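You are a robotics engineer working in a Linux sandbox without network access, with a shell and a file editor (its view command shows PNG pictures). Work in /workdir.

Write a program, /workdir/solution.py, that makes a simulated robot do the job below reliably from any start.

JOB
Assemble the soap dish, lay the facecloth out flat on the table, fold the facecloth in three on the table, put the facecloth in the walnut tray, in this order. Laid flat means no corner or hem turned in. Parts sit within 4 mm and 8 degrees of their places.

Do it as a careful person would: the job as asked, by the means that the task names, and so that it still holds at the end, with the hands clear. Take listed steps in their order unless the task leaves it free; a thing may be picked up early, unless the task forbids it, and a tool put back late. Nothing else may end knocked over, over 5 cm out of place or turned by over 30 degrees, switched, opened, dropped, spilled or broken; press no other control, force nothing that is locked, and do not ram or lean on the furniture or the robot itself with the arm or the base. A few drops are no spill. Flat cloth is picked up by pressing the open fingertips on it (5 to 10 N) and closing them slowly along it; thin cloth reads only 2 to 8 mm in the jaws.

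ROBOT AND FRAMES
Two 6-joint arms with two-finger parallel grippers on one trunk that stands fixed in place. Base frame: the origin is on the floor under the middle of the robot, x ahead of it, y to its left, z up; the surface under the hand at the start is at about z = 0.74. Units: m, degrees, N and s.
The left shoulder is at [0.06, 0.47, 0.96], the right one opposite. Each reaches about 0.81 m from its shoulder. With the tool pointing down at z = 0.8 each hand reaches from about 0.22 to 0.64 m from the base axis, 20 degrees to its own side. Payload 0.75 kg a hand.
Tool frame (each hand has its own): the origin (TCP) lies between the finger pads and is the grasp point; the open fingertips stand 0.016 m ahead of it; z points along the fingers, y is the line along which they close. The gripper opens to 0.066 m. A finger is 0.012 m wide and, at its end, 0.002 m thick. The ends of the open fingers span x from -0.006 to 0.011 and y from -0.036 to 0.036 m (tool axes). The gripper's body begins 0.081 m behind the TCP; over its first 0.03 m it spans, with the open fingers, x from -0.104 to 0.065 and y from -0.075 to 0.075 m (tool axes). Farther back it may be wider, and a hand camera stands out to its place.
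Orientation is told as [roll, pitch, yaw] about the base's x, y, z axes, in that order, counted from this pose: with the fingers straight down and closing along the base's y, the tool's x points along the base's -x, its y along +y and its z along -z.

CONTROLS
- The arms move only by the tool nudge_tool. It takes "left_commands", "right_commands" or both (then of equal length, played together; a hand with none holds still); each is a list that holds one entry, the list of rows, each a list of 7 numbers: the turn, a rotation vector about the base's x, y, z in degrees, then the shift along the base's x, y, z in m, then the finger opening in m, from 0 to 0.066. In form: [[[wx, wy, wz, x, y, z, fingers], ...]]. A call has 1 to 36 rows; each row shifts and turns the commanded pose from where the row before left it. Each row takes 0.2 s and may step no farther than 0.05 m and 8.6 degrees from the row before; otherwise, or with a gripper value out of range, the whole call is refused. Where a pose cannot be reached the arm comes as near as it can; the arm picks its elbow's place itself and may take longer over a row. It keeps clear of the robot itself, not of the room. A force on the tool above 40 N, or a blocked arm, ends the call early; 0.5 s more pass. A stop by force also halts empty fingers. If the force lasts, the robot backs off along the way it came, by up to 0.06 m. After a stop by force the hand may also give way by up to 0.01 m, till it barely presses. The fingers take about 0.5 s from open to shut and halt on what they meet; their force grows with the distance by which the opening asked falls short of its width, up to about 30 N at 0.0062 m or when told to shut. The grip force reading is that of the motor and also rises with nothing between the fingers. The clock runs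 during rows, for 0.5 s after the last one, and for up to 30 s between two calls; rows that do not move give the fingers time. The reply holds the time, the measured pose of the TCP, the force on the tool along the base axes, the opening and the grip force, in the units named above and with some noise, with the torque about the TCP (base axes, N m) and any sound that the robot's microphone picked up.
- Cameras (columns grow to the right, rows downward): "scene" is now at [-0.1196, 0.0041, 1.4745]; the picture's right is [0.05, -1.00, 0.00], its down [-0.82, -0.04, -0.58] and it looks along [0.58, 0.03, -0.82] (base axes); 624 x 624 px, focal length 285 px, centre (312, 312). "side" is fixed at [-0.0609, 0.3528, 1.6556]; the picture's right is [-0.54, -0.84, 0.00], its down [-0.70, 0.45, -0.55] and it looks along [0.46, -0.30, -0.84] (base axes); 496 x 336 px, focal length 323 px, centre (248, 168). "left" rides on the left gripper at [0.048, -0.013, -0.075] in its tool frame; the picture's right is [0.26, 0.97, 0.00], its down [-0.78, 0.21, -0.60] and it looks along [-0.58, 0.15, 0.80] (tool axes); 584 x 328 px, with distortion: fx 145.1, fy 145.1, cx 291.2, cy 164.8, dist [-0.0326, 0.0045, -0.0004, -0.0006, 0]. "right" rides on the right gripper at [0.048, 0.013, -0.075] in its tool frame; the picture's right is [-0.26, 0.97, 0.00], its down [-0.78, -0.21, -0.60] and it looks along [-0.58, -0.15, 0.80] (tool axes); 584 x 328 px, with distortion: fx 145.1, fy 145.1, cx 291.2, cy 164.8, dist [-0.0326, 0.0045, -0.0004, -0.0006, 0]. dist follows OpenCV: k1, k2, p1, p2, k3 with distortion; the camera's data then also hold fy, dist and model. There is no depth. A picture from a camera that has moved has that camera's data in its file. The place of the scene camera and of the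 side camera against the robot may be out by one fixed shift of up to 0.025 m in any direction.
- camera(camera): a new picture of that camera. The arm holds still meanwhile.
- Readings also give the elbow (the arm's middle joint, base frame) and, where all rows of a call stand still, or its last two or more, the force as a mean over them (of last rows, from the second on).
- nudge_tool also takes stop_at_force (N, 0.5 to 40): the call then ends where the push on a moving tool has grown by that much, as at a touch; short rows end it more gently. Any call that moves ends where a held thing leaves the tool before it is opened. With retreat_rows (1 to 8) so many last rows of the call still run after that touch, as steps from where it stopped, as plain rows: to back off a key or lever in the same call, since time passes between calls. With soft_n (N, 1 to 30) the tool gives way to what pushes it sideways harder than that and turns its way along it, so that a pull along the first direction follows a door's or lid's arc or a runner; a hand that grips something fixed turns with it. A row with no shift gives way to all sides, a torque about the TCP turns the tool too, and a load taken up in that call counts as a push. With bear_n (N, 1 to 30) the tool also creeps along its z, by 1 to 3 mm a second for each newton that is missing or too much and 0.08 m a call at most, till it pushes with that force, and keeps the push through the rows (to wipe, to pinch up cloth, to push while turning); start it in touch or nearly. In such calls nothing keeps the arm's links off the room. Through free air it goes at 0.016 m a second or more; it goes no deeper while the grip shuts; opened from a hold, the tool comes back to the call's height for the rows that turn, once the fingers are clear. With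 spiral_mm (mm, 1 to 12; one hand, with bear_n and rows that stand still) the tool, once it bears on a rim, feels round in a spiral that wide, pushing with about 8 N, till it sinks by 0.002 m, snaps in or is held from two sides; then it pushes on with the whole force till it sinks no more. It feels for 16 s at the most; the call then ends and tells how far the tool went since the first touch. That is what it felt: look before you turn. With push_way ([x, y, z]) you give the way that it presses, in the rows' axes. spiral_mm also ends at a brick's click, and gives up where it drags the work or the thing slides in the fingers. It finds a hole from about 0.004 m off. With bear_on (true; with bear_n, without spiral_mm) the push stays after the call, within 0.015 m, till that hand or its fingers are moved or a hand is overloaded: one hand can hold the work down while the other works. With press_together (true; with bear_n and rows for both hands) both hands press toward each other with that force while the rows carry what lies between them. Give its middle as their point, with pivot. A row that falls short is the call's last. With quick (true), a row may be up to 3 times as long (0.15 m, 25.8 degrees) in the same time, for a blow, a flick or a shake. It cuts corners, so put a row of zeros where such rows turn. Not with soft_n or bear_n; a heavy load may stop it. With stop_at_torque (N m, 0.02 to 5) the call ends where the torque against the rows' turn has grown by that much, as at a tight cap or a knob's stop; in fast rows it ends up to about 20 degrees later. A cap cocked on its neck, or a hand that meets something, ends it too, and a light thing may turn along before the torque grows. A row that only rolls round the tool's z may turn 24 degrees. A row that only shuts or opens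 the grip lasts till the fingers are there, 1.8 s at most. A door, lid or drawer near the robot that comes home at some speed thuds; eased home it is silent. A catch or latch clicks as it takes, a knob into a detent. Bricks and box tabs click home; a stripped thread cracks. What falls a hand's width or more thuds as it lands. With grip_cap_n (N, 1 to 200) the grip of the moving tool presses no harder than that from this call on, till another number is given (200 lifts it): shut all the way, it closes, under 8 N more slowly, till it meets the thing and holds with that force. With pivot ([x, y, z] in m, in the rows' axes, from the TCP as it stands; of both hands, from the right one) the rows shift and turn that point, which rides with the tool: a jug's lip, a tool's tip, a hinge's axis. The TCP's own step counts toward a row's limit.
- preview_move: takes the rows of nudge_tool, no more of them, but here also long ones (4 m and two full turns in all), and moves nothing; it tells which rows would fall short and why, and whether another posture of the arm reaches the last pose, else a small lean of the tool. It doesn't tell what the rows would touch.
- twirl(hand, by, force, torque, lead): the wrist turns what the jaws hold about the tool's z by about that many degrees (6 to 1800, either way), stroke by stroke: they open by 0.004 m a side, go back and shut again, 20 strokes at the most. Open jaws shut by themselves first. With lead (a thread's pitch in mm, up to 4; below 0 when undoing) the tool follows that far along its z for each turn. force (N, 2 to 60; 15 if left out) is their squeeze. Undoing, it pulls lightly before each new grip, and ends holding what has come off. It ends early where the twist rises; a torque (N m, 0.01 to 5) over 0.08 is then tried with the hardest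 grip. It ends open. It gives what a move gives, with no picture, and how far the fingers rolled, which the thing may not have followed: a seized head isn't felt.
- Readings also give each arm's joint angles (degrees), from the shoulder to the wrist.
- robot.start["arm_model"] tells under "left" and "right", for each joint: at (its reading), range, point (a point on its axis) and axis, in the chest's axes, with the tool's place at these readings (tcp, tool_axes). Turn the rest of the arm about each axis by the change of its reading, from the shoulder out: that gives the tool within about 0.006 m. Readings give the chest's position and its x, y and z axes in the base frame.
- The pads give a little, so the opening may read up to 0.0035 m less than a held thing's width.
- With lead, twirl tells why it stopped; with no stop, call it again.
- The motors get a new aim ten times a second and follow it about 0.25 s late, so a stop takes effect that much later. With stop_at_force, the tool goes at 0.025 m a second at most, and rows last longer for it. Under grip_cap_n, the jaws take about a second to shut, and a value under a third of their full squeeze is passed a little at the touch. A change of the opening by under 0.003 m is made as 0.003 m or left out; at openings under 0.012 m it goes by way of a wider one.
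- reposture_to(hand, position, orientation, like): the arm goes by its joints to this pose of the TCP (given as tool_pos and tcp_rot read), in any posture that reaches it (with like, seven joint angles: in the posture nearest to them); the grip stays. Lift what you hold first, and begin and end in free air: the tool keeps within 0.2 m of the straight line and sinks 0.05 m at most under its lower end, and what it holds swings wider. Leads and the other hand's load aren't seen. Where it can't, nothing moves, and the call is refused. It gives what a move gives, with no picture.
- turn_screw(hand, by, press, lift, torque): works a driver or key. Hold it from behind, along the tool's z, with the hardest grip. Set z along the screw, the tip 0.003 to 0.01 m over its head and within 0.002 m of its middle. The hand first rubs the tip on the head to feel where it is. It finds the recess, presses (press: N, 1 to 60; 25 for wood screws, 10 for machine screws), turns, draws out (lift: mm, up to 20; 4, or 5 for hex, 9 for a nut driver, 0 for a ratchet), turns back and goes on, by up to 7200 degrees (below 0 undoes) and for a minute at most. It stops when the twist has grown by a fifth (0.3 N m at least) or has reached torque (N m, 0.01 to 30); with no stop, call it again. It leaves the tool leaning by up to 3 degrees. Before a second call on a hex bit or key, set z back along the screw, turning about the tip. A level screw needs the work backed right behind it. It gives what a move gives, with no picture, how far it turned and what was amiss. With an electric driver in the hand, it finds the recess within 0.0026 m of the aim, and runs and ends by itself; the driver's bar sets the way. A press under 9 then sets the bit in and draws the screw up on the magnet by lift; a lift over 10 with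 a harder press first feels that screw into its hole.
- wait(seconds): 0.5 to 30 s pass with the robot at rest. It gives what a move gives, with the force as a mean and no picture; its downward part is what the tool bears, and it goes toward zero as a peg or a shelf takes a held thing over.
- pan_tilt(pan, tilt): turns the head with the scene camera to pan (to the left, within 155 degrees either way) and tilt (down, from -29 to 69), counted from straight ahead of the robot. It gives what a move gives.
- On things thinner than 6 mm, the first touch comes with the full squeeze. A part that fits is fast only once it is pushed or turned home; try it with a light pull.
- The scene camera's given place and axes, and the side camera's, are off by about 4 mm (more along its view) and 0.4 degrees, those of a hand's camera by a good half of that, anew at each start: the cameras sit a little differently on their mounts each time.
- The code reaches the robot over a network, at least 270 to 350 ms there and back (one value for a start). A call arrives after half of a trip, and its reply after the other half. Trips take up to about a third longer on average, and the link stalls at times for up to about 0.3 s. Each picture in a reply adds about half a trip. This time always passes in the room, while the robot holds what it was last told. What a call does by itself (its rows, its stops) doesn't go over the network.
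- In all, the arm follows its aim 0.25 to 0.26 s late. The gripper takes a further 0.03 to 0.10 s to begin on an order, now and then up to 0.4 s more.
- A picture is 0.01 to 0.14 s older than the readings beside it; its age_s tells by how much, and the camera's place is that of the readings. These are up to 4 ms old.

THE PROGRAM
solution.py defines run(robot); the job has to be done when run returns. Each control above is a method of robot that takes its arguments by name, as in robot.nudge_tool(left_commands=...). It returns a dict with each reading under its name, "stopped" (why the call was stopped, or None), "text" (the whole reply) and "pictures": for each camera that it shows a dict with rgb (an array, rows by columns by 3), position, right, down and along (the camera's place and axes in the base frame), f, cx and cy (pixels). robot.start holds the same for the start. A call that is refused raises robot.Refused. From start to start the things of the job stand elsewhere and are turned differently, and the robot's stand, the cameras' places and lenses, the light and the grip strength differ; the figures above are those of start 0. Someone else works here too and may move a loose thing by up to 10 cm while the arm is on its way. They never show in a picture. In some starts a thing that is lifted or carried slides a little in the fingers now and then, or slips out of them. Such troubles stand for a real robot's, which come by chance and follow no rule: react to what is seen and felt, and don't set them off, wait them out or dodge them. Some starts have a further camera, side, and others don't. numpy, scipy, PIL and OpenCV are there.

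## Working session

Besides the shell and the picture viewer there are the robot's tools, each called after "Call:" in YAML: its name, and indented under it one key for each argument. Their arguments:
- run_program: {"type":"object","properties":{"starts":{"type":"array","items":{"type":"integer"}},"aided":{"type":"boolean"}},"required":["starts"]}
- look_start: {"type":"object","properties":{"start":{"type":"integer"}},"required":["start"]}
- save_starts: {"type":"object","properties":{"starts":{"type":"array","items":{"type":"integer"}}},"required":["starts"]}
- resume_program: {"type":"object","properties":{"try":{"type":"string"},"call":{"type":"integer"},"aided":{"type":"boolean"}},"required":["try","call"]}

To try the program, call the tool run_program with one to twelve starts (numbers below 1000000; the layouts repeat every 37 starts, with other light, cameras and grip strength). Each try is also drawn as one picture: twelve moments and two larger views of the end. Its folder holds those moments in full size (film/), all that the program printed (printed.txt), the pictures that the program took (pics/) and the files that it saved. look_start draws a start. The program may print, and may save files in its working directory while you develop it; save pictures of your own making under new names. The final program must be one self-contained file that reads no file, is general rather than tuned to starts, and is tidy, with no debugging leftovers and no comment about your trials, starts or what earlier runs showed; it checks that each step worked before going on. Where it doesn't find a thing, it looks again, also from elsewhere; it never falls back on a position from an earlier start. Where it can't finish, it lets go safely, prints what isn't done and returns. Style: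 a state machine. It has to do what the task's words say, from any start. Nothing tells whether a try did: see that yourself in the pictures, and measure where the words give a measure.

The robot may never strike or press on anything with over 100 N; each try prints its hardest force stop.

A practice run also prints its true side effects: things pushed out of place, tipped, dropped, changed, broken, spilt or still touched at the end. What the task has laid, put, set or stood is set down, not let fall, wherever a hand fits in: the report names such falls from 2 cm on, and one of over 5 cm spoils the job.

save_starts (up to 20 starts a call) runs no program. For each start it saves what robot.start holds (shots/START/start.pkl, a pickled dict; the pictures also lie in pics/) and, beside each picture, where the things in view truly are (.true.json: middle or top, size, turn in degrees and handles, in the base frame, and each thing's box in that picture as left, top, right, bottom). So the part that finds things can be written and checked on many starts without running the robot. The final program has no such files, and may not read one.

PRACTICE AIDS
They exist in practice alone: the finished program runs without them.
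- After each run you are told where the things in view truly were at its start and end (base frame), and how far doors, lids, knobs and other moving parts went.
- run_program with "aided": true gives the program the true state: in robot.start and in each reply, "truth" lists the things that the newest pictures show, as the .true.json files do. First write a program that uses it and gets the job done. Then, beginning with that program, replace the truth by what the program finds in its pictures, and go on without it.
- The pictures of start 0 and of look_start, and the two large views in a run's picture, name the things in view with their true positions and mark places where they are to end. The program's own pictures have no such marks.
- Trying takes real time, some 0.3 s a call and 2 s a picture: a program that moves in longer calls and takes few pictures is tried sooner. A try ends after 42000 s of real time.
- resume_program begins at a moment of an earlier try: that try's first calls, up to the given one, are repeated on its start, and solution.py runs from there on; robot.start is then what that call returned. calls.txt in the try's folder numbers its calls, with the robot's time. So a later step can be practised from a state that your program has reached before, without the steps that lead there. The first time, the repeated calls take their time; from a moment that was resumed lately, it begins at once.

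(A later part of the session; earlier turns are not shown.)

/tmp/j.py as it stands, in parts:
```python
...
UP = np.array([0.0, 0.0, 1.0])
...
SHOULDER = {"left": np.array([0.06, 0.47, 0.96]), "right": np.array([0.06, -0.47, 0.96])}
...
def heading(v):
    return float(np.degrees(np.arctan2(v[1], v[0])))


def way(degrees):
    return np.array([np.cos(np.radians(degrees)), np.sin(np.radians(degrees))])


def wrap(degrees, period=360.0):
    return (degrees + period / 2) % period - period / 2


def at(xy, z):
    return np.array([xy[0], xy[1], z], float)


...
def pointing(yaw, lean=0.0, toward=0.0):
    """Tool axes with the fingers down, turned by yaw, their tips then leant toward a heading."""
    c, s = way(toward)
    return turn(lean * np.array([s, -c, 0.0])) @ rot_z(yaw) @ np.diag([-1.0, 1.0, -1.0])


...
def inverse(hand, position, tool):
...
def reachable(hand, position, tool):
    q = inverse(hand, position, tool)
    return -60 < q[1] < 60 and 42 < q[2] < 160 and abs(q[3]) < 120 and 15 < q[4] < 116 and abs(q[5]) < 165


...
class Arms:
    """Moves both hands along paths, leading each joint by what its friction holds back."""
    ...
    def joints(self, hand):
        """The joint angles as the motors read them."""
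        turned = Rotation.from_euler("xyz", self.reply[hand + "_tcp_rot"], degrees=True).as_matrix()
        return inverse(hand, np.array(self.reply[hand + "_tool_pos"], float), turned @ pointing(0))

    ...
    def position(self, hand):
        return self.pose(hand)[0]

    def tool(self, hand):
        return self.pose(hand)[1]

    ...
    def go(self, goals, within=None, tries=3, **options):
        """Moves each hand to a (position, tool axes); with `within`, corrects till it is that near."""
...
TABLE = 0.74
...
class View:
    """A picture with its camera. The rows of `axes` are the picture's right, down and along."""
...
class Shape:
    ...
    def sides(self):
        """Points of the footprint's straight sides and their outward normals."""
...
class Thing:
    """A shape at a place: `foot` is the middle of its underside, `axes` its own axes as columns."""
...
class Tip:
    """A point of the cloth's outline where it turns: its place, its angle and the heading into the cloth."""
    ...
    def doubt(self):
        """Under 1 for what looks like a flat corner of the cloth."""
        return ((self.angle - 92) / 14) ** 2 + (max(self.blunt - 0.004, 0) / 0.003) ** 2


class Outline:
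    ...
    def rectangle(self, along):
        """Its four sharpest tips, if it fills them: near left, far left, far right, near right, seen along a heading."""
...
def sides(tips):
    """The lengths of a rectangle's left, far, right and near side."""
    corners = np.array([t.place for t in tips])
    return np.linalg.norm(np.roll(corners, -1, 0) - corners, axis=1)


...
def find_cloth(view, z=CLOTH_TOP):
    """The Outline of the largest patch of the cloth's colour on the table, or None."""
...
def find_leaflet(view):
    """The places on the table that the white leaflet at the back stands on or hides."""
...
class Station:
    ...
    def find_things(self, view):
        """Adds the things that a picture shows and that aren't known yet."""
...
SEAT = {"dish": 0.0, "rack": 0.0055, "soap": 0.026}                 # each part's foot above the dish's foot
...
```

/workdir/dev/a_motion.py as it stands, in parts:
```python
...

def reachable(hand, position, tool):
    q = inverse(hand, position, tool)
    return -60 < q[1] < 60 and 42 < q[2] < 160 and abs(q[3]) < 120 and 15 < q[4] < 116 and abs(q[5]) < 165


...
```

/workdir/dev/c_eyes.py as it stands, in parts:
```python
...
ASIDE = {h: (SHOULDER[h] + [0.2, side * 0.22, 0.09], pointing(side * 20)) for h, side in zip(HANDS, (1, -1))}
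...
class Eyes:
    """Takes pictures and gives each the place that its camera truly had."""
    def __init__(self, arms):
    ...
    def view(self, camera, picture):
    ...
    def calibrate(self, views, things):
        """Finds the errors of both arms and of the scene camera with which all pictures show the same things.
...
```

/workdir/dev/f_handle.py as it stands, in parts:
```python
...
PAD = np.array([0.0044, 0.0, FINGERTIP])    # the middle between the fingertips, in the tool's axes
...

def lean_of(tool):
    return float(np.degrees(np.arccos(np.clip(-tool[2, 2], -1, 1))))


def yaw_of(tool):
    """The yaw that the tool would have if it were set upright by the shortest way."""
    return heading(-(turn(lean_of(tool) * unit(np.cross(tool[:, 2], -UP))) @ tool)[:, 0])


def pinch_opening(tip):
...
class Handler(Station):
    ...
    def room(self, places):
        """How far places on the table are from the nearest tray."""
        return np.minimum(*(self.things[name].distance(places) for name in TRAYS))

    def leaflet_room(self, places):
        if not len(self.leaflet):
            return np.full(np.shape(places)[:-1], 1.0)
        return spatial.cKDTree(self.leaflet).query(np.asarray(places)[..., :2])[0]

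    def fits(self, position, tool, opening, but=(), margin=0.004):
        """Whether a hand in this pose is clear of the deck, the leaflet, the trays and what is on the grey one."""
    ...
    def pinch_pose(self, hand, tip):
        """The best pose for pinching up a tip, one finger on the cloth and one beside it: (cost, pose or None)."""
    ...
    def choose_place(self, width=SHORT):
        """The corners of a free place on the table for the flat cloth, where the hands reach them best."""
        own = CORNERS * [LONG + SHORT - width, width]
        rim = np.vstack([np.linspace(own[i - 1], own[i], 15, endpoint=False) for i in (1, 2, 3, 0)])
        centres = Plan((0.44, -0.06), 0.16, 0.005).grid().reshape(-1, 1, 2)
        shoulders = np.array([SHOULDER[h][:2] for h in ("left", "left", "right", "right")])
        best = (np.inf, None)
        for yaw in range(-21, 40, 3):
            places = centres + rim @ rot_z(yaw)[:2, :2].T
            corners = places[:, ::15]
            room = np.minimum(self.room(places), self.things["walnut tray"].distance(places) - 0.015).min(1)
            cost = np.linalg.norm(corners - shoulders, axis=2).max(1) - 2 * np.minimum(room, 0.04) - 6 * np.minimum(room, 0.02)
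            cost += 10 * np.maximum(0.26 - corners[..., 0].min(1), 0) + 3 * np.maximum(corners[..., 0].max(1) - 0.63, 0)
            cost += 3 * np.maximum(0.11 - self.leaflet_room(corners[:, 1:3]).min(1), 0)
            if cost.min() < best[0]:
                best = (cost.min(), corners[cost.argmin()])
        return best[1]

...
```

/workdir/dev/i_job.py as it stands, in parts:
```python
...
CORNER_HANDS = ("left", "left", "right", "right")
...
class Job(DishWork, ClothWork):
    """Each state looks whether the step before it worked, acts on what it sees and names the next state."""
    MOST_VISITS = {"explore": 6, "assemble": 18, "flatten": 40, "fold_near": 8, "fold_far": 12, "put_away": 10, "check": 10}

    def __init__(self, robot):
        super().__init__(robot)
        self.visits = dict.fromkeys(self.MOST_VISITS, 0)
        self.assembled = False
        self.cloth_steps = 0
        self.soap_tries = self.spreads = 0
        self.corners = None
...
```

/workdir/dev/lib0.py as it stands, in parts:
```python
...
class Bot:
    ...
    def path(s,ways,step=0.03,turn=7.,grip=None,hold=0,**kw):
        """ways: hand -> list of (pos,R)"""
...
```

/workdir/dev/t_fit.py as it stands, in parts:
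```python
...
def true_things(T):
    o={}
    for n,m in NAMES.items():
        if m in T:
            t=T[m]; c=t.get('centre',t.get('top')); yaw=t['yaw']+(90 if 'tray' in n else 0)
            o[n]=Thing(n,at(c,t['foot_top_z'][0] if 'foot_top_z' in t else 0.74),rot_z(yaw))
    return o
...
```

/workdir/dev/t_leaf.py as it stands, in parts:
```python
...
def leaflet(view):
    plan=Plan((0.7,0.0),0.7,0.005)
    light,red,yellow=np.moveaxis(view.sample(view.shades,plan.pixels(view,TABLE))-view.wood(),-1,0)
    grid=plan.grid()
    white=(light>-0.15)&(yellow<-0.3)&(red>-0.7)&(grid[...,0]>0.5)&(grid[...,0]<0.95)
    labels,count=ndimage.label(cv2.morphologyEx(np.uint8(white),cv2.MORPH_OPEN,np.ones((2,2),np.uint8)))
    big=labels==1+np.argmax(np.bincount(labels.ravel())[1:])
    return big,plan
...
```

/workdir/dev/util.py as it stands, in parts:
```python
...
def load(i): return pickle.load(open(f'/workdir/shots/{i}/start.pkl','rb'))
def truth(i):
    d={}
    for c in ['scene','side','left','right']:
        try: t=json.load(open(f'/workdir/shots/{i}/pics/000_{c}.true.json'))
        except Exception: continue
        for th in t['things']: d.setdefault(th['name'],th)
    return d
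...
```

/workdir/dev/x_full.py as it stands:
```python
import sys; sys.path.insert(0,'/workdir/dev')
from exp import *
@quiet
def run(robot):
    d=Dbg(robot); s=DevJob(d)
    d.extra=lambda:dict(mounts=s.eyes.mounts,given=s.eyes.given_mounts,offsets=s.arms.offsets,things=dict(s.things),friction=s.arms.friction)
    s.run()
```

View /workdir/runs/042_start55/film.png

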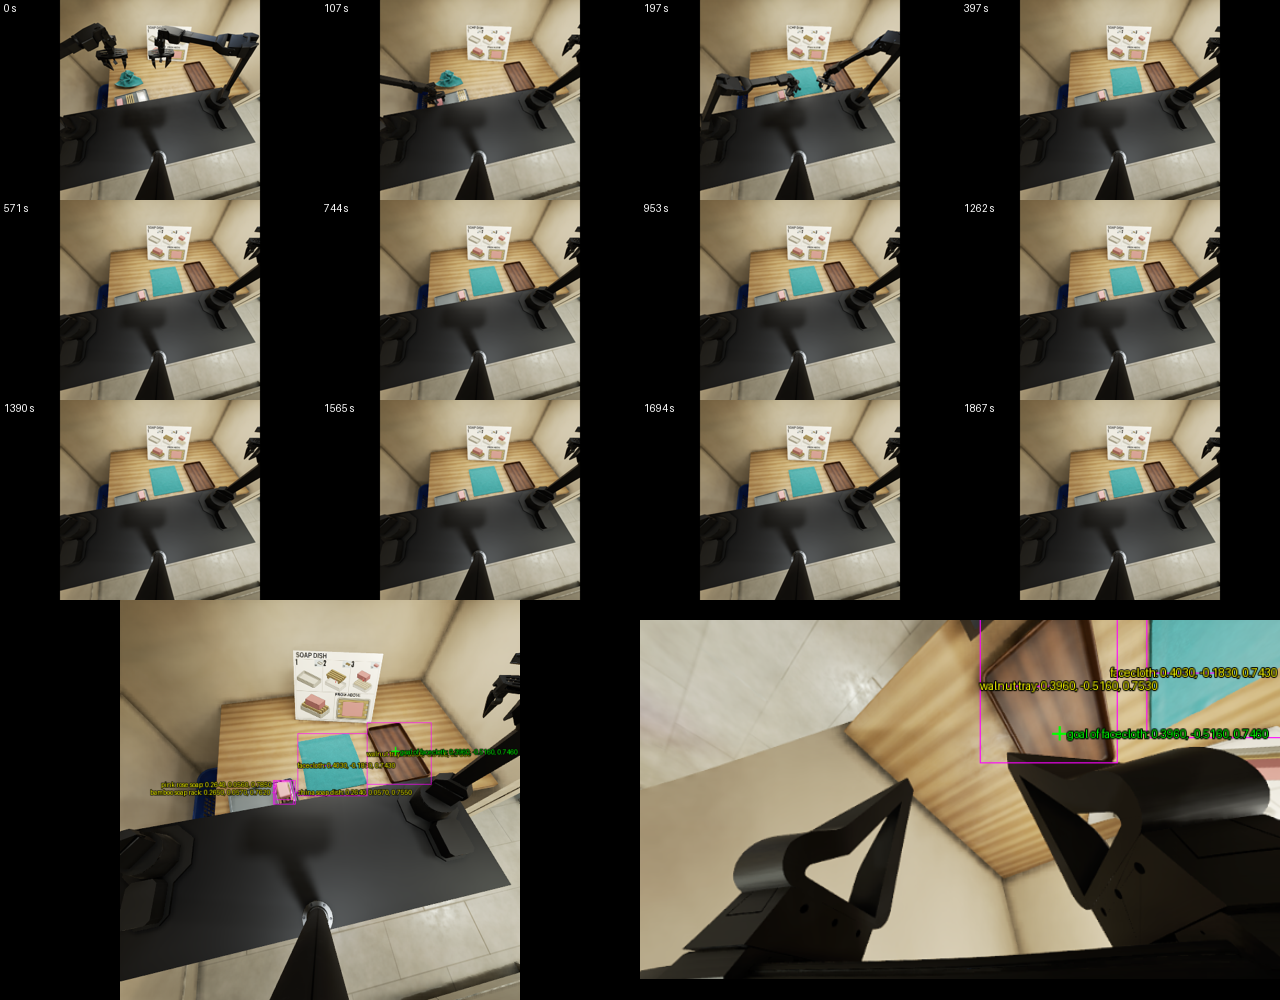

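```bash
cd /workdir && ls runs/042_start55 | head; ls runs/042_start55/pics | wc -l; ls runs/042_start55/pics | sed -n '1,400p' | grep png | tr '\n' ' '; sed -n '1,5p' runs/042_start55/calls.txt; cat dev/sheet.py; cat dev/t_end.py
```

```text
calls.txt
film
film.png
pics
printed.txt
solution.py
300
000_left.png 000_right.png 000_scene.png 000_side.png 002_scene.png 005_left.png 006_right.png 008_left.png 009_right.png 012_left.png 015_right.png 018_scene.png 022_left.png 025_left.png 029_left.png 037_left.png 040_left.png 044_left.png 047_left.png 051_left.png 055_left.png 061_left.png 065_left.png 068_left.png 076_left.png 079_left.png 083_left.png 086_left.png 090_left.png 096_left.png 100_scene.png 103_left.png 104_right.png 117_scene.png 119_left.png 120_right.png 133_scene.png 135_left.png 136_right.png 149_scene.png 151_left.png 152_right.png 164_scene.png 166_left.png 167_right.png 179_scene.png 181_left.png 182_right.png 194_scene.png 196_left.png 197_right.png 208_scene.png 210_left.png 211_right.png 222_scene.png 224_left.png 225_right.png 236_scene.png 238_left.png 239_right.png 250_scene.png 252_left.png 253_right.png 264_scene.png 266_left.png 267_right.png 278_scene.png 280_left.png 281_right.png 292_scene.png 294_left.png 295_right.png 306_scene.png 308_left.png 309_right.png 320_scene.png 322_left.png 323_right.png 333_scene.png 335_left.png 336_right.png 346_scene.png 348_left.png 349_right.png 359_scene.png 361_left.png 362_right.png 372_scene.png 374_left.png 375_right.png 385_scene.png 387_left.png 388_right.png 398_scene.png 400_left.png 401_right.png 411_scene.png 413_left.png 414_right.png 424_scene.png 426_left.png 427_right.png 437_scene.png 439_left.png 440_right.png 450_scene.png 452_left.png 453_right.png 464_scene.png 466_left.png 467_right.png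 477_scene.png 479_left.png 480_right.png 490_scene.png 492_left.png 493_right.png 503_scene.png 505_left.png 506_right.png 516_scene.png 518_left.png 519_right.png 529_scene.png 531_left.png 532_right.png 542_scene.png 544_left.png 545_right.png 555_scene.png 557_left.png 558_right.png 568_scene.png 570_left.png 571_right.png 581_scene.png 583_left.png 584_right.png 594_scene.png 596_left.png 597_right.png 607_scene.png 609_left.png 610_right.png 620_scene.png 622_left.png 623_right.png 633_scene.png 635_left.png 636_right.png 1 5.0 s nudge_tool
2 5.3 s camera
3 18.6 s nudge_tool
4 18.9 s camera
5 19.4 s camera
import sys,glob,pickle,cv2,numpy as np
sys.path.insert(0,'/workdir/dev'); from util import project
run=sys.argv[1]; pat=sys.argv[2] if len(sys.argv)>2 else '*'
cols=int(sys.argv[3]) if len(sys.argv)>3 else 4
if run=='last': run=sorted(glob.glob('/workdir/runs/*'))[-1].split('/')[-1][:3]
ds=[d for r in run.split(",") for d in sorted(glob.glob(f"/workdir/runs/{r}" + ("" if "_" in r else "*")))]
fs=[f for d in ds for f in sorted({f for q in pat.split(',') for f in glob.glob(f'{d}/p{q}.pkl')})]
W=1500//cols if cols>2 else 600; H=int(W*0.7)
ims=[]
for f in fs:
    p=pickle.load(open(f,'rb')); im=p['rgb']
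    if p['cam']=='scene':
        c=p['truth'].get('facecloth'); u,v=project(p,c['centre'] if c else [0.47,0.0,0.82]).astype(int); k=p['f']/285; w=int(110*k); h=int(77*k); u=np.clip(u,w,624-w); v=np.clip(v,h,624-h)
        im=im[v-h:v+h,u-w:u+w]
    elif p['cam']!='side': im=im[:,58:526]
    im=cv2.resize(im,(W,H),interpolation=cv2.INTER_CUBIC)
    cv2.putText(im,f.split('/')[-2].split('start')[-1]+' '+f.split('/')[-1][1:-4],(5,15),0,0.45,(255,255,0),1); ims.append(im)
while len(ims)%cols: ims.append(np.zeros_like(ims[0]))
cv2.imwrite('/workdir/view/s.png',np.vstack([np.hstack(ims[i:i+cols]) for i in range(0,len(ims),cols)])[:,:,::-1])
print(ds,len(fs))
import sys,glob; sys.path.insert(0,'/workdir/dev')
from t_out import *
ims=[]; W=300; pat=sys.argv[2] if len(sys.argv)>2 else '*scene_check'
for f in files(sys.argv[1],pat):
    p=pickle.load(open(f,'rb')); v=view_of(p); t=p['things']['walnut tray']
    plan=Plan(t.foot,0.2,0.4/480,t.yaw); px=plan.pixels(v,0.758).astype(np.float32)
    im=np.clip(cv2.remap(v.rgb,px[...,0],px[...,1],cv2.INTER_CUBIC),0,255).astype(np.uint8)[::-1,::-1].copy(); n=len(im)-1
    for i,q in enumerate(p['truth'].get('facecloth',{}).get('own_corners',[])):
        r,k=n-plan.cells(v.on_level(v.pixels(np.array(q)),0.758)[0]); cv2.circle(im,(int(k),int(r)),4,(255,255,0),1); cv2.putText(im,'%d'%((q[2]-.746)*1000),(int(k)+5,int(r)-5),0,0.4,(255,255,0),1)
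    im=im[:480,115:365].copy()
    cv2.putText(im,f.split('/')[-2].split('start')[-1]+' '+f.split('/')[-1][1:4],(5,15),0,0.45,(0,0,0),1); ims.append(im)
cols=min(7,len(ims))
while len(ims)%cols: ims.append(np.zeros_like(ims[0]))
cv2.imwrite('/workdir/view/s.png',np.vstack([np.hstack(ims[i:i+cols]) for i in range(0,len(ims),cols)])[:,:,::-1]); print(len(ims))
```

```bash
cd /workdir && cat runs/042_start55/pics/149_scene.json; cat dev/util.py; cat dev/t_out.py; sed -n '95,150p' runs/042_start55/calls.txt | tr '\n' ';'
```

```text
{"position": [-0.1343, -0.0147, 1.4621], "right": [-0.1988, -0.98, 0.0], "down": [-0.8773, 0.178, -0.4457], "along": [0.4368, -0.0886, -0.8952], "f": 283.9, "cx": 312.0, "cy": 312.0, "age_s": 0.046}import pickle, json, cv2, numpy as np
def load(i): return pickle.load(open(f'/workdir/shots/{i}/start.pkl','rb'))
def truth(i):
    d={}
    for c in ['scene','side','left','right']:
        try: t=json.load(open(f'/workdir/shots/{i}/pics/000_{c}.true.json'))
        except Exception: continue
        for th in t['things']: d.setdefault(th['name'],th)
    return d
def project(p,P):
    P=np.asarray(P,float); d=P-np.asarray(p['position'])
    z=d@np.asarray(p['along']); x=d@np.asarray(p['right'])/z; y=d@np.asarray(p['down'])/z
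    if 'dist' in p:
        k1,k2,p1,p2,k3=p['dist']; r2=x*x+y*y; g=1+k1*r2+k2*r2*r2+k3*r2**3
        x,y=x*g+2*p1*x*y+p2*(r2+2*x*x), y*g+p1*(r2+2*y*y)+2*p2*x*y
    return np.stack([p['f']*x+p['cx'],p.get('fy',p['f'])*y+p['cy']],-1)
def ortho(p,x0,x1,y0,y1,z,res):
    xs=np.arange(x1,x0,-res); ys=np.arange(y1,y0,-res)
    X,Y=np.meshgrid(xs,ys,indexing='ij')
    uv=project(p,np.stack([X,Y,np.full_like(X,z)],-1)).astype(np.float32)
    return cv2.remap(p['rgb'],uv[...,0]-0.5,uv[...,1]-0.5,cv2.INTER_CUBIC)
import sys,glob; sys.path.insert(0,'/workdir/dev')
from exp import *
from d_cloth import *
from t_plan import planpic
def outpic(p,W,half=0.25,extra=None):
    v=view_of(p); o=find_cloth(v)
    centre=o.points.mean(0) if o is not None else (0.4,0)
    im=planpic(p,centre,half,2*half/W); plan=Plan(centre,half,2*half/W); n=len(im)-1
    px=lambda q:tuple(int(round(x)) for x in (n-plan.cells(q))[::-1])
    if o is not None:
        for q in o.points[::2]: cv2.circle(im,px(q),0,(255,0,0),-1)
        for t in o.tips():
            cv2.line(im,px(t.place),px(t.place+0.02*way(t.inward)),(255,255,255),1)
            cv2.putText(im,'%d/%d'%(t.angle,t.blunt*1000),px(t.place-0.015*way(t.inward)+[0,0.015]),0,0.35,(0,0,160),1)
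        cv2.putText(im,'a%.2f'%(o.area/0.0896),(5,30),0,0.45,(255,255,0),1)
        if extra: extra(im,o,px,p)
    im=im[:W,:W].copy(); return cv2.copyMakeBorder(im,0,W-im.shape[0],0,W-im.shape[1],0)
def files(run,pat):
    if run=='last': run=sorted(glob.glob('/workdir/runs/*'))[-1].split('/')[-1][:3]
    ds=[d for r in run.split(',') for d in sorted(glob.glob(f'/workdir/runs/{r}' + ('' if '_' in r else '*')))]
    return [f for d in ds for f in sorted({f for q in pat.split(',') for f in glob.glob(f'{d}/p{q}.pkl')})]
def main(extra=None):
    pat=sys.argv[2] if len(sys.argv)>2 else '*scene_?*'; cols=int(sys.argv[3]) if len(sys.argv)>3 else 4
    half=float(sys.argv[4]) if len(sys.argv)>4 else 0.25
    W=min(1500//cols,600); ims=[]
    for f in files(sys.argv[1],pat):
        p=pickle.load(open(f,'rb'))
        if 'mounts' not in p: continue
        im=outpic(p,W,half,extra)
        cv2.putText(im,f.split('/')[-2].split('start')[-1]+' '+f.split('/')[-1][1:-4],(5,15),0,0.45,(255,255,0),1); ims.append(im)
    while len(ims)%cols: ims.append(np.zeros_like(ims[0]))
    cv2.imwrite('/workdir/view/s.png',np.vstack([np.hstack(ims[i:i+cols]) for i in range(0,len(ims),cols)])[:,:,::-1]); print(len(ims))
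if __name__=='__main__': main()
95 194.4 s nudge_tool;96 194.8 s camera;97 195.3 s camera;98 197.0 s nudge_tool;99 198.4 s nudge_tool;100 200.3 s nudge_tool;101 208.2 s nudge_tool;102 213.8 s nudge_tool;103 218.4 s nudge_tool;104 220.1 s nudge_tool;105 222.2 s nudge_tool;106 228.3 s nudge_tool;107 228.7 s camera;108 236.7 s nudge_tool;109 237.0 s camera;110 237.6 s camera;111 239.2 s nudge_tool;112 240.7 s nudge_tool;113 242.6 s nudge_tool;114 250.0 s nudge_tool;115 255.5 s nudge_tool;116 260.1 s nudge_tool;117 261.8 s nudge_tool;118 263.9 s nudge_tool;119 270.0 s nudge_tool;120 270.4 s camera;121 278.4 s nudge_tool;122 278.7 s camera;123 279.3 s camera;124 280.9 s nudge_tool;125 282.4 s nudge_tool;126 284.3 s nudge_tool;127 292.3 s nudge_tool;128 297.6 s nudge_tool;129 302.3 s nudge_tool;130 304.0 s nudge_tool;131 306.2 s nudge_tool;132 312.2 s nudge_tool;133 312.6 s camera;134 320.8 s nudge_tool;135 321.1 s camera;136 321.6 s camera;137 323.3 s nudge_tool;138 324.8 s nudge_tool;139 326.7 s nudge_tool;140 334.5 s nudge_tool;141 339.8 s nudge_tool;142 344.6 s nudge_tool;143 346.7 s nudge_tool;144 348.8 s nudge_tool;145 354.8 s nudge_tool;146 355.1 s camera;147 363.0 s nudge_tool;148 363.3 s camera;149 363.9 s camera;150 365.6 s nudge_tool;
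```

```bash
cd /workdir && cat > dev/replay.py <<'EOF'
import sys,glob,json; sys.path.insert(0,'/workdir/dev')
from exp import *
def pic(f):
    p=json.load(open(f[:-4]+'.json')); p['rgb']=cv2.imread(f)[:,:,::-1].copy(); p['cam']=f[:-4].split('_')[-1]; return p
def station(run,cls=None):
    """job calibrated on the survey pictures of an unaided run"""
    cls=cls or Job
    fs=sorted(glob.glob('/workdir/runs/%s/pics/*.png'%run)); ps=[pic(f) for f in fs]
    given=pickle.load(open(sorted(glob.glob('/workdir/runs/033_start7/p02*.pkl'))[0],'rb'))['given']
    class R: start=load(0); Refused=Exception
    s=cls.__new__(cls); init=Eyes.__init__; Eyes.__init__=lambda e,arms:setattr(e,'arms',arms); s.__init__(R); Eyes.__init__=init
    first=[p for f,p in zip(fs,ps) if not f.split('/')[-1].startswith('000')]
    v=View(first[0]); s.eyes.given_mounts=given; s.eyes.mounts=dict(given,scene=(v.eye,v.axes))
    k=[i for i,p in enumerate(first) if p['cam']=='scene'][1]
    views=[s.eyes.view(p['cam'],p) for p in first[:k]]
    for v in views: s.find_things(v)
    s.things,met=s.eyes.calibrate(views,s.things)
    return s,dict(zip([f.split('/')[-1][:-4] for f in fs],ps))
EOF
cat > /tmp/r55.py <<'EOF'
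import sys; sys.path.insert(0,'/workdir/dev')
from replay import *
s,ps=station('042_start55')
print({n:(t.foot.round(3),round(t.yaw)) for n,t in s.things.items()})
d=s.things['dish']
for n in('rack','soap'): s.things[n]=Thing(n,d.foot+SEAT[n]*UP,d.axes)
for k,p in ps.items():
    if p['cam']=='scene' and 95<int(k[:3])<400:
        v=s.eyes.view('scene',p); o=find_cloth(v); s.leaflet=find_leaflet(v); r=o.rectangle(0)
        print(k,'a%.2f'%(o.area/.0896),r and ((sides(r)*1000).round(),np.round([t.doubt() for t in r],1),np.round([s.pinch_pose(h,t)[0] for h,t in zip(CORNER_HANDS,r)],1),'room %.3f'%s.room(o.points).min(),r[0].place,r[3].place))
print(s.choose_place())
cv2.imwrite('/workdir/view/s.png',cv2.resize(ps['149_scene']['rgb'][160:380,170:480,::-1],None,fx=3,fy=3,interpolation=cv2.INTER_CUBIC))
EOF
python3 /tmp/r55.py
```

```text
{'soap': (array([0.243, 0.25 , 0.746]), 7), 'dish': (array([0.268, 0.062, 0.746]), 7), 'rack': (array([0.255, 0.162, 0.746]), 8), 'grey tray': (array([0.257, 0.15 , 0.74 ]), 7), 'walnut tray': (array([ 0.402, -0.514,  0.74 ]), 2)}
100_scene a0.40 None
117_scene a1.01 (array([324., 278., 327., 274.]), array([0.4, 0. , 0. , 0. ]), array([ 0., inf,  0.,  0.]), 'room 0.040', array([ 0.244, -0.042]), array([ 0.254, -0.315]))
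133_scene a1.02 (array([328., 278., 329., 274.]), array([0.1, 0. , 0.1, 0.1]), array([0. , inf, 0.3, 0. ]), 'room 0.050', array([ 0.257, -0.047]), array([ 0.262, -0.321]))
149_scene a1.00 (array([320., 279., 327., 275.]), array([0. , 0. , 0.1, 0.3]), array([0. , inf, 0.2, 0. ]), 'room 0.046', array([ 0.254, -0.043]), array([ 0.26 , -0.317]))
164_scene a1.00 (array([322., 278., 328., 271.]), array([0. , 0. , 0. , 0.1]), array([0. , inf, 0.1, 0. ]), 'room 0.042', array([ 0.26 , -0.037]), array([ 0.254, -0.308]))
179_scene a1.02 (array([322., 279., 327., 275.]), array([0. , 0. , 0. , 0.2]), array([0. , inf, 0.3, 0. ]), 'room 0.051', array([ 0.254, -0.047]), array([ 0.264, -0.322]))
194_scene a1.00 (array([323., 278., 326., 270.]), array([0. , 0. , 0. , 0.3]), array([ 0., inf,  0.,  0.]), 'room 0.042', array([ 0.263, -0.036]), array([ 0.253, -0.306]))
208_scene a1.01 (array([322., 278., 325., 274.]), array([0. , 0. , 0. , 0.2]), array([ 0., inf,  0.,  0.]), 'room 0.038', array([ 0.261, -0.032]), array([ 0.252, -0.306]))
222_scene a1.02 (array([324., 278., 327., 278.]), array([0.1, 0. , 0.1, 0.1]), array([0. , inf, 0.2, 0. ]), 'room 0.043', array([ 0.258, -0.039]), array([ 0.26 , -0.316]))
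236_scene a1.03 (array([331., 278., 326., 278.]), array([0. , 0. , 0. , 0.1]), array([0. , inf, 0.2, 0. ]), 'room 0.045', array([ 0.253, -0.042]), array([ 0.264, -0.32 ]))
250_scene a1.01 (array([322., 278., 328., 277.]), array([0.2, 0. , 0.1, 0. ]), array([ 0., inf,  0.,  0.]), 'room 0.040', array([ 0.256, -0.034]), array([ 0.25 , -0.311]))
264_scene a1.02 (array([326., 278., 327., 279.]), array([0. , 0. , 0.1, 0.1]), array([0. , inf, 0.2, 0. ]), 'room 0.044', array([ 0.252, -0.041]), array([ 0.261, -0.319]))
278_scene a1.02 (array([328., 279., 326., 278.]), array([0. , 0. , 0. , 0.1]), array([ 0., inf,  0.,  0.]), 'room 0.044', array([ 0.256, -0.04 ]), array([ 0.252, -0.318]))
292_scene a1.02 (array([329., 278., 326., 280.]), array([0. , 0. , 0. , 0.1]), array([0. , inf, 0.2, 0. ]), 'room 0.040', array([ 0.258, -0.036]), array([ 0.262, -0.315]))
306_scene a1.03 (array([330., 279., 327., 280.]), array([0. , 0. , 0.1, 0.1]), array([0. , inf, 0.2, 0. ]), 'room 0.044', array([ 0.259, -0.039]), array([ 0.26 , -0.319]))
320_scene a1.02 (array([328., 280., 326., 277.]), array([0.1, 0. , 0. , 0.1]), array([0. , inf, 0.1, 0. ]), 'room 0.036', array([ 0.26 , -0.031]), array([ 0.257, -0.308]))
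333_scene a1.02 (array([326., 279., 325., 276.]), array([0. , 0. , 0.1, 0.4]), array([ 0., inf,  0.,  0.]), 'room 0.044', array([ 0.247, -0.041]), array([ 0.25 , -0.317]))
346_scene a1.03 (array([330., 278., 327., 278.]), array([0. , 0. , 0. , 0.1]), array([0. , inf, 0.2, 0. ]), 'room 0.048', array([ 0.262, -0.043]), array([ 0.263, -0.321]))
359_scene a1.03 (array([330., 279., 327., 279.]), array([0. , 0. , 0.1, 0.1]), array([0. , inf, 0.2, 0. ]), 'room 0.046', array([ 0.26 , -0.041]), array([ 0.263, -0.32 ]))
372_scene a1.03 (array([328., 278., 327., 278.]), array([0. , 0. , 0. , 0.1]), array([0. , inf, 0.2, 0. ]), 'room 0.045', array([ 0.262, -0.04 ]), array([ 0.263, -0.318]))
385_scene a1.03 (array([330., 278., 327., 279.]), array([0. , 0. , 0.1, 0.1]), array([0. , inf, 0.1, 0. ]), 'room 0.047', array([ 0.257, -0.043]), array([ 0.259, -0.322]))
398_scene a1.03 (array([328., 278., 329., 279.]), array([0. , 0. , 0.2, 0.1]), array([0. , inf, 0.1, 0. ]), 'room 0.041', array([ 0.263, -0.035]), array([ 0.256, -0.314]))
[[ 0.26  -0.035]
 [ 0.58  -0.035]
 [ 0.58  -0.315]
 [ 0.26  -0.315]]
```

```bash
cd /workdir && cat dev/t_place.py; ls shots | wc -l; cat >> /tmp/r55.py <<'EOF'
tip=r[1]; hand='left'
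print('leaflet',s.leaflet.min(0),s.leaflet.max(0), s.leaflet_room(tip.place), tip.place)
spot=at(tip.place+0.013*way(tip.inward),TABLE+0.003); outward=heading(spot-SHOULDER[hand])
for skew in (0,15,-15,30,-30,45,-45):
    row=''
    for lean in range(0,70,4):
        yaw=wrap(tip.inward-90+skew,180); tool=pointing(yaw,lean,outward+wrap(yaw-outward,180)); pos=spot-tool@PAD
        row+=' %s%s'%('R' if reachable(hand,pos,tool) else '-','F' if s.fits(pos,tool,0.04) else '-')
    print(skew,round(yaw),row)
EOF
python3 /tmp/r55.py | tail -9
```

```text
import sys; sys.path.insert(0,'/workdir/dev')
from exp import *
from util import truth
from t_fit import true_things
sq=np.array([[-1,1],[1,1],[1,-1],[-1,-1]])*0.15  # near-left, far-left, far-right, near-right
rim=np.vstack([np.linspace(sq[i],sq[(i+1)%4],15,endpoint=False) for i in range(4)])
for i in range(37):
    th=true_things(truth(i)); out=[]
    for want in (0.015,0.025,0.035):
      best=(9,)
      for psi in range(-40,41,2):
        X,Y=np.meshgrid(np.arange(.38,.52,.004),np.arange(-.3,.15,.004)); C=np.stack([X,Y],-1).reshape(-1,1,2)
        P=C+rim@rot_z(psi)[:2,:2].T
        cl=np.minimum(th['grey tray'].distance(P),th['walnut tray'].distance(P)).min(1)
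        K=P[:,::15]
        r=np.maximum(np.linalg.norm(K[:,:2]-SHOULDER['left'][:2],axis=2).max(1),np.linalg.norm(K[:,2:]-SHOULDER['right'][:2],axis=2).max(1))
        r=np.where((cl>want)&(K[...,0].min(1)>0.24)&(K[...,0].max(1)<0.66),r,9)
        k=r.argmin()
        if r[k]<best[0]: best=(r[k],*C[k,0],psi,K[k,:,0].max())
      out.append('r%.3f (%.2f %.2f) %3d xmax %.2f'%best if len(best)>1 else '      none                  ')
    print(i,' | '.join(out))
40
 [ 0.26  -0.315]]
leaflet [ 0.63 -0.61] [ 0.95 -0.06] 0.14300202602814827 [ 0.591 -0.048]
0 -48  -F -F -F -F -F -F -F -F -F -F -F -F -F -F -F -F -F -F
15 -33  -F -F -F -F -F -F -F -F -F -F -F -F -F -F -F -F -F -F
-15 -63  -F -F -F -F -F -F -F -F -F -F -F -F -F -F -F -F -F -F
30 -18  -F -F -F -F -F -F -F -F -F -F -F -F -F -F -F -F -F -F
-30 -78  -F -F -F -F -F -F -F -F -F -F -F -F -F -F -F -F -F -F
45 -3  -F -F -F -F -F -F -F -F -F -F -F -F -F -F -F -F -F -F
-45 87  -F -F -F -F -F -F -F -F -F -F -F -F -F -F -F -F -F -F
```

View /workdir/view/s.png

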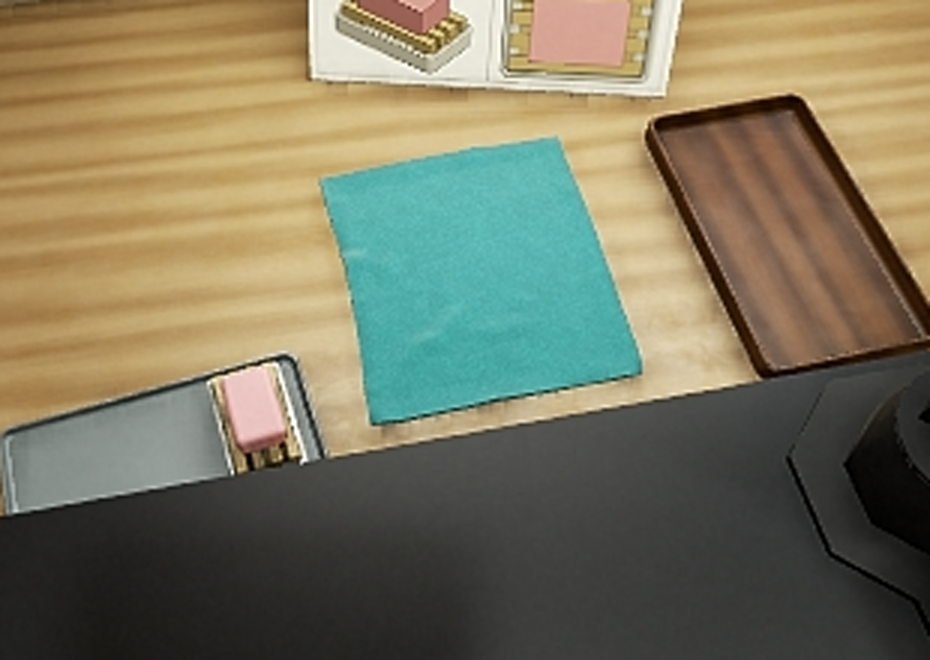

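```bash
cd /workdir && cat > /tmp/reach.py <<'EOF'
import sys; sys.path.insert(0,'/workdir/dev')
from exp import *
from util import truth
from t_fit import true_things
st=load(0)
print([j['range'] for j in st['arm_model']['left']['joints']] if 'joints' in st['arm_model']['left'] else st['arm_model']['left'])
for r in np.arange(0.56,0.78,0.02):
    p=at(SHOULDER['left'][:2]+r*way(-40),TABLE+0.003)
    for lean in range(0,80,2):
        tool=pointing(-40,lean,-40); pos=p-tool@PAD
        if reachable('left',pos,tool): print('%.2f'%r,lean,inverse('left',pos,tool).round(0)); break
    else: print('%.2f'%r,None,[inverse('left',p-pointing(-40,l,-40)@PAD,pointing(-40,l,-40)).round(0)[1:3] for l in (40,50,60)])
def stn(i):
    s=Job.__new__(Job); th=true_things(truth(i)); s.things=th
    d=th['dish']
    for n in('rack','soap'): s.things[n]=Thing(n,d.foot+SEAT[n]*UP,d.axes)
    return s
for i in range(37):
    s=stn(i); t=truth(i); y=t['table top']['top'][1] if 'table top' in t and 'top' in t['table top'] else None
    s.leaflet=find_leaflet(View(load(i)['pictures']['scene']))
    pl=s.choose_place(); along=heading(pl[1]-pl[0])
    tips=[Tip(c,90,along+a) for c,a in zip(pl,(-45,-135,135,45))]
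    print(i,'yaw %3d'%round(along),'r',np.round([np.linalg.norm(c-SHOULDER[h][:2]) for h,c in zip(CORNER_HANDS,pl)],2),'cost',np.round([s.pinch_pose(h,t)[0] for h,t in zip(CORNER_HANDS,tips)],1),'room %.3f'%s.room(np.vstack([np.linspace(pl[k-1],pl[k],20) for k in range(4)])).min(),'xmax %.2f'%pl[:,0].max(),'leaf %.2f'%s.leaflet_room(pl).min(), len(s.leaflet))
EOF
python3 /tmp/reach.py
```

```text
{'at': [9.03, -2.28, 0.0, 90.16, -0.03, 92.78, 8.96], 'range': [[-175.0, 175.0], [-104.0, 70.0], [0.0, 0.0], [2.0, 178.0], [-175.0, 175.0], [-105.0, 126.0], [-175.0, 175.0]], 'point': [[0.06, 0.47, -0.048], [0.06, 0.47, 0.0], [0.06, 0.47, 0.0], [0.107, 0.4625, 0.3021], [0.3044, 0.4312, 0.3095], [0.403, 0.4155, 0.3132], [0.4019, 0.4157, 0.2085]], 'axis': [[0.0, 0.0, -1.0], [0.157, 0.9876, 0.0], [0.0, 0.0, 0.0], [0.157, 0.9876, 0.0], [-0.9869, 0.1569, -0.037], [0.157, 0.9876, 0.0006], [0.0113, -0.0024, 0.9999]], 'slides': [False, False, False, False, False, False, False], 'tcp': [0.4009, 0.4159, 0.1135], 'tool_axes': [[-0.9999, 0.0004, 0.0105], [0.0004, 1.0, 0.0024], [-0.0105, 0.0024, -0.9999]]}
0.56 0 [-40.  58.  54.   0.  68.   0.]
0.58 4 [-40.  59.  51.  -0.  66.   0.]
0.60 10 [-40.  59.  53.  -0.  59.  -0.]
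0.62 16 [-40.  59.  54.   0.  52.  -0.]
0.64 22 [-40.  59.  54.  -0.  45.   0.]
0.66 28 [-40.  60.  55.   0.  38.  -0.]
0.68 38 [-40.  59.  60.  -0.  23.   0.]
0.70 None [array([63., 53.]), array([61., 64.]), array([61., 71.])]
0.72 None [array([69., 40.]), array([65., 55.]), array([64., 63.])]
0.74 None [array([83., 11.]), array([70., 43.]), array([69., 53.])]
0.76 None [array([83., 11.]), array([80., 24.]), array([74., 41.])]
0 yaw   0 r [0.4  0.62 0.61 0.37] cost [0.2 0.3 0.2 0. ] room 0.015 xmax 0.58 leaf 0.20 85
1 yaw   9 r [0.46 0.63 0.63 0.35] cost [0.  0.4 0.4 0. ] room 0.044 xmax 0.62 leaf 0.18 182
2 yaw   0 r [0.39 0.62 0.62 0.39] cost [0.  0.3 0.3 0. ] room 0.040 xmax 0.58 leaf 0.19 299
3 yaw  12 r [0.51 0.65 0.63 0.33] cost [0.  0.9 0.4 0. ] room 0.022 xmax 0.63 leaf 0.21 71
4 yaw   0 r [0.39 0.62 0.61 0.38] cost [0.  0.3 0.2 0. ] room 0.041 xmax 0.58 leaf 0.16 329
5 yaw  12 r [0.51 0.65 0.63 0.33] cost [0.  0.9 0.4 0. ] room 0.030 xmax 0.63 leaf 0.12 383
6 yaw   9 r [0.51 0.66 0.61 0.31] cost [0.  1.1 0.2 0. ] room 0.025 xmax 0.62 leaf 0.11 231
7 yaw   6 r [0.44 0.63 0.63 0.35] cost [0.  0.4 0.4 0. ] room 0.043 xmax 0.61 leaf 0.21 108
8 yaw   9 r [0.47 0.64 0.63 0.34] cost [0.  0.4 0.4 0. ] room 0.037 xmax 0.62 leaf 0.08 458
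9 yaw   3 r [0.42 0.63 0.62 0.36] cost [0.  0.4 0.3 0. ] room 0.037 xmax 0.60 leaf 0.16 320
10 yaw   0 r [0.39 0.62 0.62 0.39] cost [0.  0.3 0.3 0. ] room 0.052 xmax 0.58 leaf 0.15 289
11 yaw   0 r [0.39 0.62 0.62 0.39] cost [0.  0.3 0.3 0. ] room 0.045 xmax 0.58 leaf 0.19 296
12 yaw   0 r [0.39 0.62 0.62 0.39] cost [0.  0.3 0.3 0. ] room 0.043 xmax 0.58 leaf 0.15 273
13 yaw  12 r [0.51 0.65 0.63 0.33] cost [0.  0.9 0.4 0. ] room 0.038 xmax 0.63 leaf 0.11 287
14 yaw  12 r [0.52 0.66 0.63 0.32] cost [0.  0.9 0.4 0. ] room 0.040 xmax 0.63 leaf 0.12 146
15 yaw   6 r [0.45 0.63 0.62 0.35] cost [0.  0.4 0.3 0. ] room 0.024 xmax 0.61 leaf 0.18 261
16 yaw   3 r [0.42 0.63 0.62 0.37] cost [0.  0.4 0.3 0. ] room 0.040 xmax 0.60 leaf 0.20 223
17 yaw   6 r [0.45 0.63 0.62 0.35] cost [0.  0.4 0.3 0. ] room 0.031 xmax 0.61 leaf 0.20 231
18 yaw   0 r [0.54 0.72 0.54 0.25] cost [ 0. inf  0.  0.] room 0.036 xmax 0.58 leaf 0.09 420
19 yaw   0 r [0.39 0.62 0.62 0.39] cost [0.  0.3 0.3 0. ] room 0.042 xmax 0.58 leaf 0.32 93
20 yaw  12 r [0.49 0.64 0.64 0.34] cost [0.  0.6 0.6 0. ] room 0.041 xmax 0.63 leaf 0.20 182
21 yaw   0 r [0.4  0.62 0.61 0.37] cost [0.  0.3 0.2 0. ] room 0.042 xmax 0.58 leaf 0.14 429
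22 yaw   0 r [0.39 0.62 0.61 0.38] cost [0.  0.3 0.2 0. ] room 0.040 xmax 0.58 leaf 0.22 193
23 yaw   3 r [0.41 0.62 0.62 0.37] cost [0.  0.3 0.3 0. ] room 0.023 xmax 0.60 leaf 0.16 255
24 yaw   6 r [0.44 0.63 0.63 0.36] cost [0.  0.4 0.4 0. ] room 0.049 xmax 0.61 leaf 0.21 223
25 yaw  12 r [0.49 0.64 0.64 0.34] cost [0.  0.6 0.6 0. ] room 0.041 xmax 0.63 leaf 0.14 263
26 yaw   6 r [0.44 0.63 0.63 0.36] cost [0.  0.4 0.4 0. ] room 0.049 xmax 0.61 leaf 0.17 142
27 yaw   6 r [0.44 0.63 0.63 0.36] cost [0.  0.4 0.4 0. ] room 0.043 xmax 0.61 leaf 0.11 338
28 yaw   0 r [0.39 0.62 0.61 0.38] cost [0.  0.3 0.2 0. ] room 0.039 xmax 0.58 leaf 0.16 307
29 yaw   0 r [0.39 0.62 0.62 0.39] cost [0.  0.3 0.3 0. ] room 0.047 xmax 0.58 leaf 0.14 143
30 yaw   0 r [0.39 0.62 0.61 0.38] cost [0.  0.3 0.2 0. ] room 0.040 xmax 0.58 leaf 0.16 370
31 yaw   0 r [0.39 0.62 0.61 0.38] cost [0.  0.3 0.2 0. ] room 0.042 xmax 0.58 leaf 0.14 230
32 yaw   6 r [0.48 0.66 0.61 0.32] cost [0.  0.9 0.2 0. ] room 0.041 xmax 0.61 leaf 0.11 279
33 yaw  12 r [0.51 0.65 0.63 0.32] cost [0.  0.9 0.4 0. ] room 0.043 xmax 0.63 leaf 0.15 220
34 yaw   0 r [0.39 0.62 0.62 0.39] cost [0.  0.3 0.3 0. ] room 0.045 xmax 0.58 leaf 0.14 398
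35 yaw   3 r [0.42 0.63 0.62 0.37] cost [0.  0.4 0.3 0. ] room 0.035 xmax 0.60 leaf 0.19 255
36 yaw  12 r [0.5  0.64 0.63 0.33] cost [0.  0.6 0.6 0. ] room 0.039 xmax 0.63 leaf 0.22 157
```

```bash
cd /workdir && cp solution.py dev/last_joined.txt && cat > solution.py <<'EOF'
import sys; sys.path.insert(0,'/workdir/dev')
from exp import *
def run(robot):
    a=Arms(robot); a.go(ASIDE)
    for r,lean in ((0.66,28),(0.70,34),(0.72,40),(0.73,42),(0.74,44),(0.75,46)):
        p=at(SHOULDER['left'][:2]+r*way(-50),TABLE+0.02); tool=pointing(-45,lean,-47)
        a.go({'left':(p-tool@PAD+0.06*UP,tool)})
        ok=a.go({'left':(p-tool@PAD,tool)},step=0.012,settle=True)
        print(r,ok,inverse('left',p-tool@PAD,tool).round(0),a.joints('left').round(0),((a.position('left')-(p-tool@PAD))*1000).round(),a.reply['left_force'],[l[:200] for l in a.reply['text'].split('\n') if 'reach' in l])
EOF
```

```text
(no output)
```

Call:
run_program:
  starts: [18]
  aided: true

```text
start 18: the program ran to its end; ended at 41 s after 19 calls; force stops 0; side effects: none; picture: runs/043_start18/film.png
truly, at the start (base frame, m): china soap dish middle [0.264, 0.059, 0.755], turned 7.0 degrees; bamboo soap rack middle [0.252, 0.158, 0.756], turned 7.0 degrees; pink rose soap middle [0.241, 0.246, 0.758], turned 7.0 degrees; facecloth middle [0.494, 0.168, 0.757], its own corners [[0.607, 0.157, 0.744], [0.498, 0.213, 0.743], [0.438, 0.293, 0.772], [0.414, 0.03, 0.743]], 38% lying open; table top [0.538, -0.279, 0.74], turned 90.0 degrees; walnut tray top [0.396, -0.516, 0.746], turned 92.0 degrees; grey soap tray middle [0.253, 0.147, 0.746], turned -83.0 degrees
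truly, at the end (base frame, m): china soap dish middle [0.264, 0.059, 0.755], turned 7.0 degrees; bamboo soap rack middle [0.252, 0.158, 0.756], turned 7.0 degrees; pink rose soap middle [0.241, 0.246, 0.758], turned 7.0 degrees; facecloth middle [0.494, 0.168, 0.757], its own corners [[0.607, 0.157, 0.744], [0.498, 0.213, 0.743], [0.438, 0.293, 0.772], [0.414, 0.03, 0.743]], 38% lying open; table top [0.538, -0.279, 0.74], turned 90.0 degrees; walnut tray top [0.396, -0.516, 0.746], turned 92.0 degrees; soap dish leaflet middle [0.766, -0.285, 0.873], turned -105.0 degrees; grey soap tray middle [0.253, 0.147, 0.746], turned -83.0 degrees; walnut tray middle [0.396, -0.516, 0.753], turned -88.0 degrees
0.66 True [-51.  58.  55.   3.  39.  -7.] [-51.  58.  55.   2.  39.  -7.] [ 0. -2.  5.] [-5.6, 7.0, 3.9] []
0.7 True [-51.  65.  42.   3.  38.  -7.] [-50.  67.  40.   3.  40.  -7.] [ 5. -1. -0.] [-12.5, 15.0, 5.6] []
0.72 True [-51.  67.  41.   4.  32.  -9.] [-51.  66.  43.   4.  31.  -9.] [-1.  2.  3.] [2.2, -1.2, 4.5] []
0.73 True [-51.  69.  37.   5.  31.  -9.] [-51.  68.  41.   5.  30.  -9.] [-2.  5.  1.] [0.9, 0.7, 3.9] []
0.74 True [-51.  72.  33.   5.  31.  -9.] [-51.  71.  36.   5.  29.  -9.] [-0.  3.  1.] [6.5, -8.1, 2.4] []
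0.75 False [-51.  75.  27.   5.  32.  -9.] [-51.  71.  31.   5.  32.  -9.] [-2.  1. 29.] [5.8, -6.5, 2.3] []
```

```bash
cd /workdir && cp dev/last_joined.txt solution.py && python3 - <<'EOF'
import re
def sub(f,a,b):
    s=open(f).read(); assert s.count(a)==1,(f,a,s.count(a)); open(f,'w').write(s.replace(a,b))
sub('dev/a_motion.py','''def reachable(hand, position, tool):
    q = inverse(hand, position, tool)
    return -60 < q[1] < 60 and 42 < q[2] < 160''','''def lean_of(tool):
    return float(np.degrees(np.arccos(np.clip(-tool[2, 2], -1, 1))))


def reachable(hand, position, tool):
    """Whether the joints keep clear of their limits; the shoulder comes nearer to its own once the tool leans far."""
    q = inverse(hand, position, tool)
    shoulder = np.interp(lean_of(tool), (28, 42), (60, 67))
    return -60 < q[1] < shoulder and 42 < q[2] < 160''')
sub('dev/f_handle.py','''def lean_of(tool):
    return float(np.degrees(np.arccos(np.clip(-tool[2, 2], -1, 1))))


''','')
sub('dev/f_handle.py','''            cost = np.linalg.norm(corners - shoulders, axis=2).max(1) - 2 * np.minimum(room, 0.04) - 6 * np.minimum(room, 0.02)
''','''            reach = np.linalg.norm(corners - shoulders, axis=2).max(1)
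            cost = reach + 4 * np.maximum(reach - 0.66, 0) - 2 * np.minimum(room, 0.04) - 6 * np.minimum(room, 0.02)
''')
EOF
python3 /tmp/reach.py | sed -n '2,13p;30,31p;18,19p'
```

```text
0.56 0 [-40.  58.  54.   0.  68.   0.]
0.58 4 [-40.  59.  51.  -0.  66.   0.]
0.60 10 [-40.  59.  53.  -0.  59.  -0.]
0.62 16 [-40.  59.  54.   0.  52.  -0.]
0.64 22 [-40.  59.  54.  -0.  45.   0.]
0.66 28 [-40.  60.  55.   0.  38.  -0.]
0.68 34 [-40.  61.  54.  -0.  31.   0.]
0.70 38 [-40.  64.  49.  -0.  28.  -0.]
0.72 44 [-40.  67.  47.   0.  22.  -0.]
0.74 None [array([83., 11.]), array([70., 43.]), array([69., 53.])]
0.76 None [array([83., 11.]), array([80., 24.]), array([74., 41.])]
0 yaw   0 r [0.4  0.62 0.61 0.37] cost [0.2 0.3 0.2 0. ] room 0.015 xmax 0.58 leaf 0.20 85
5 yaw  12 r [0.51 0.65 0.63 0.33] cost [0.  0.9 0.4 0. ] room 0.030 xmax 0.63 leaf 0.12 383
6 yaw   9 r [0.5  0.66 0.61 0.32] cost [0.  1.1 0.3 0. ] room 0.020 xmax 0.62 leaf 0.11 231
17 yaw   6 r [0.45 0.63 0.62 0.35] cost [0.  0.4 0.3 0. ] room 0.031 xmax 0.61 leaf 0.20 231
18 yaw  15 r [0.54 0.66 0.63 0.32] cost [0.  1.1 0.6 0. ] room 0.023 xmax 0.64 leaf 0.07 420
```

```bash
cd /workdir && sed -i 's/"flatten": 40/"flatten": 25/' dev/i_job.py && cp dev/x_full.py solution.py
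```

```text
(no output)
```

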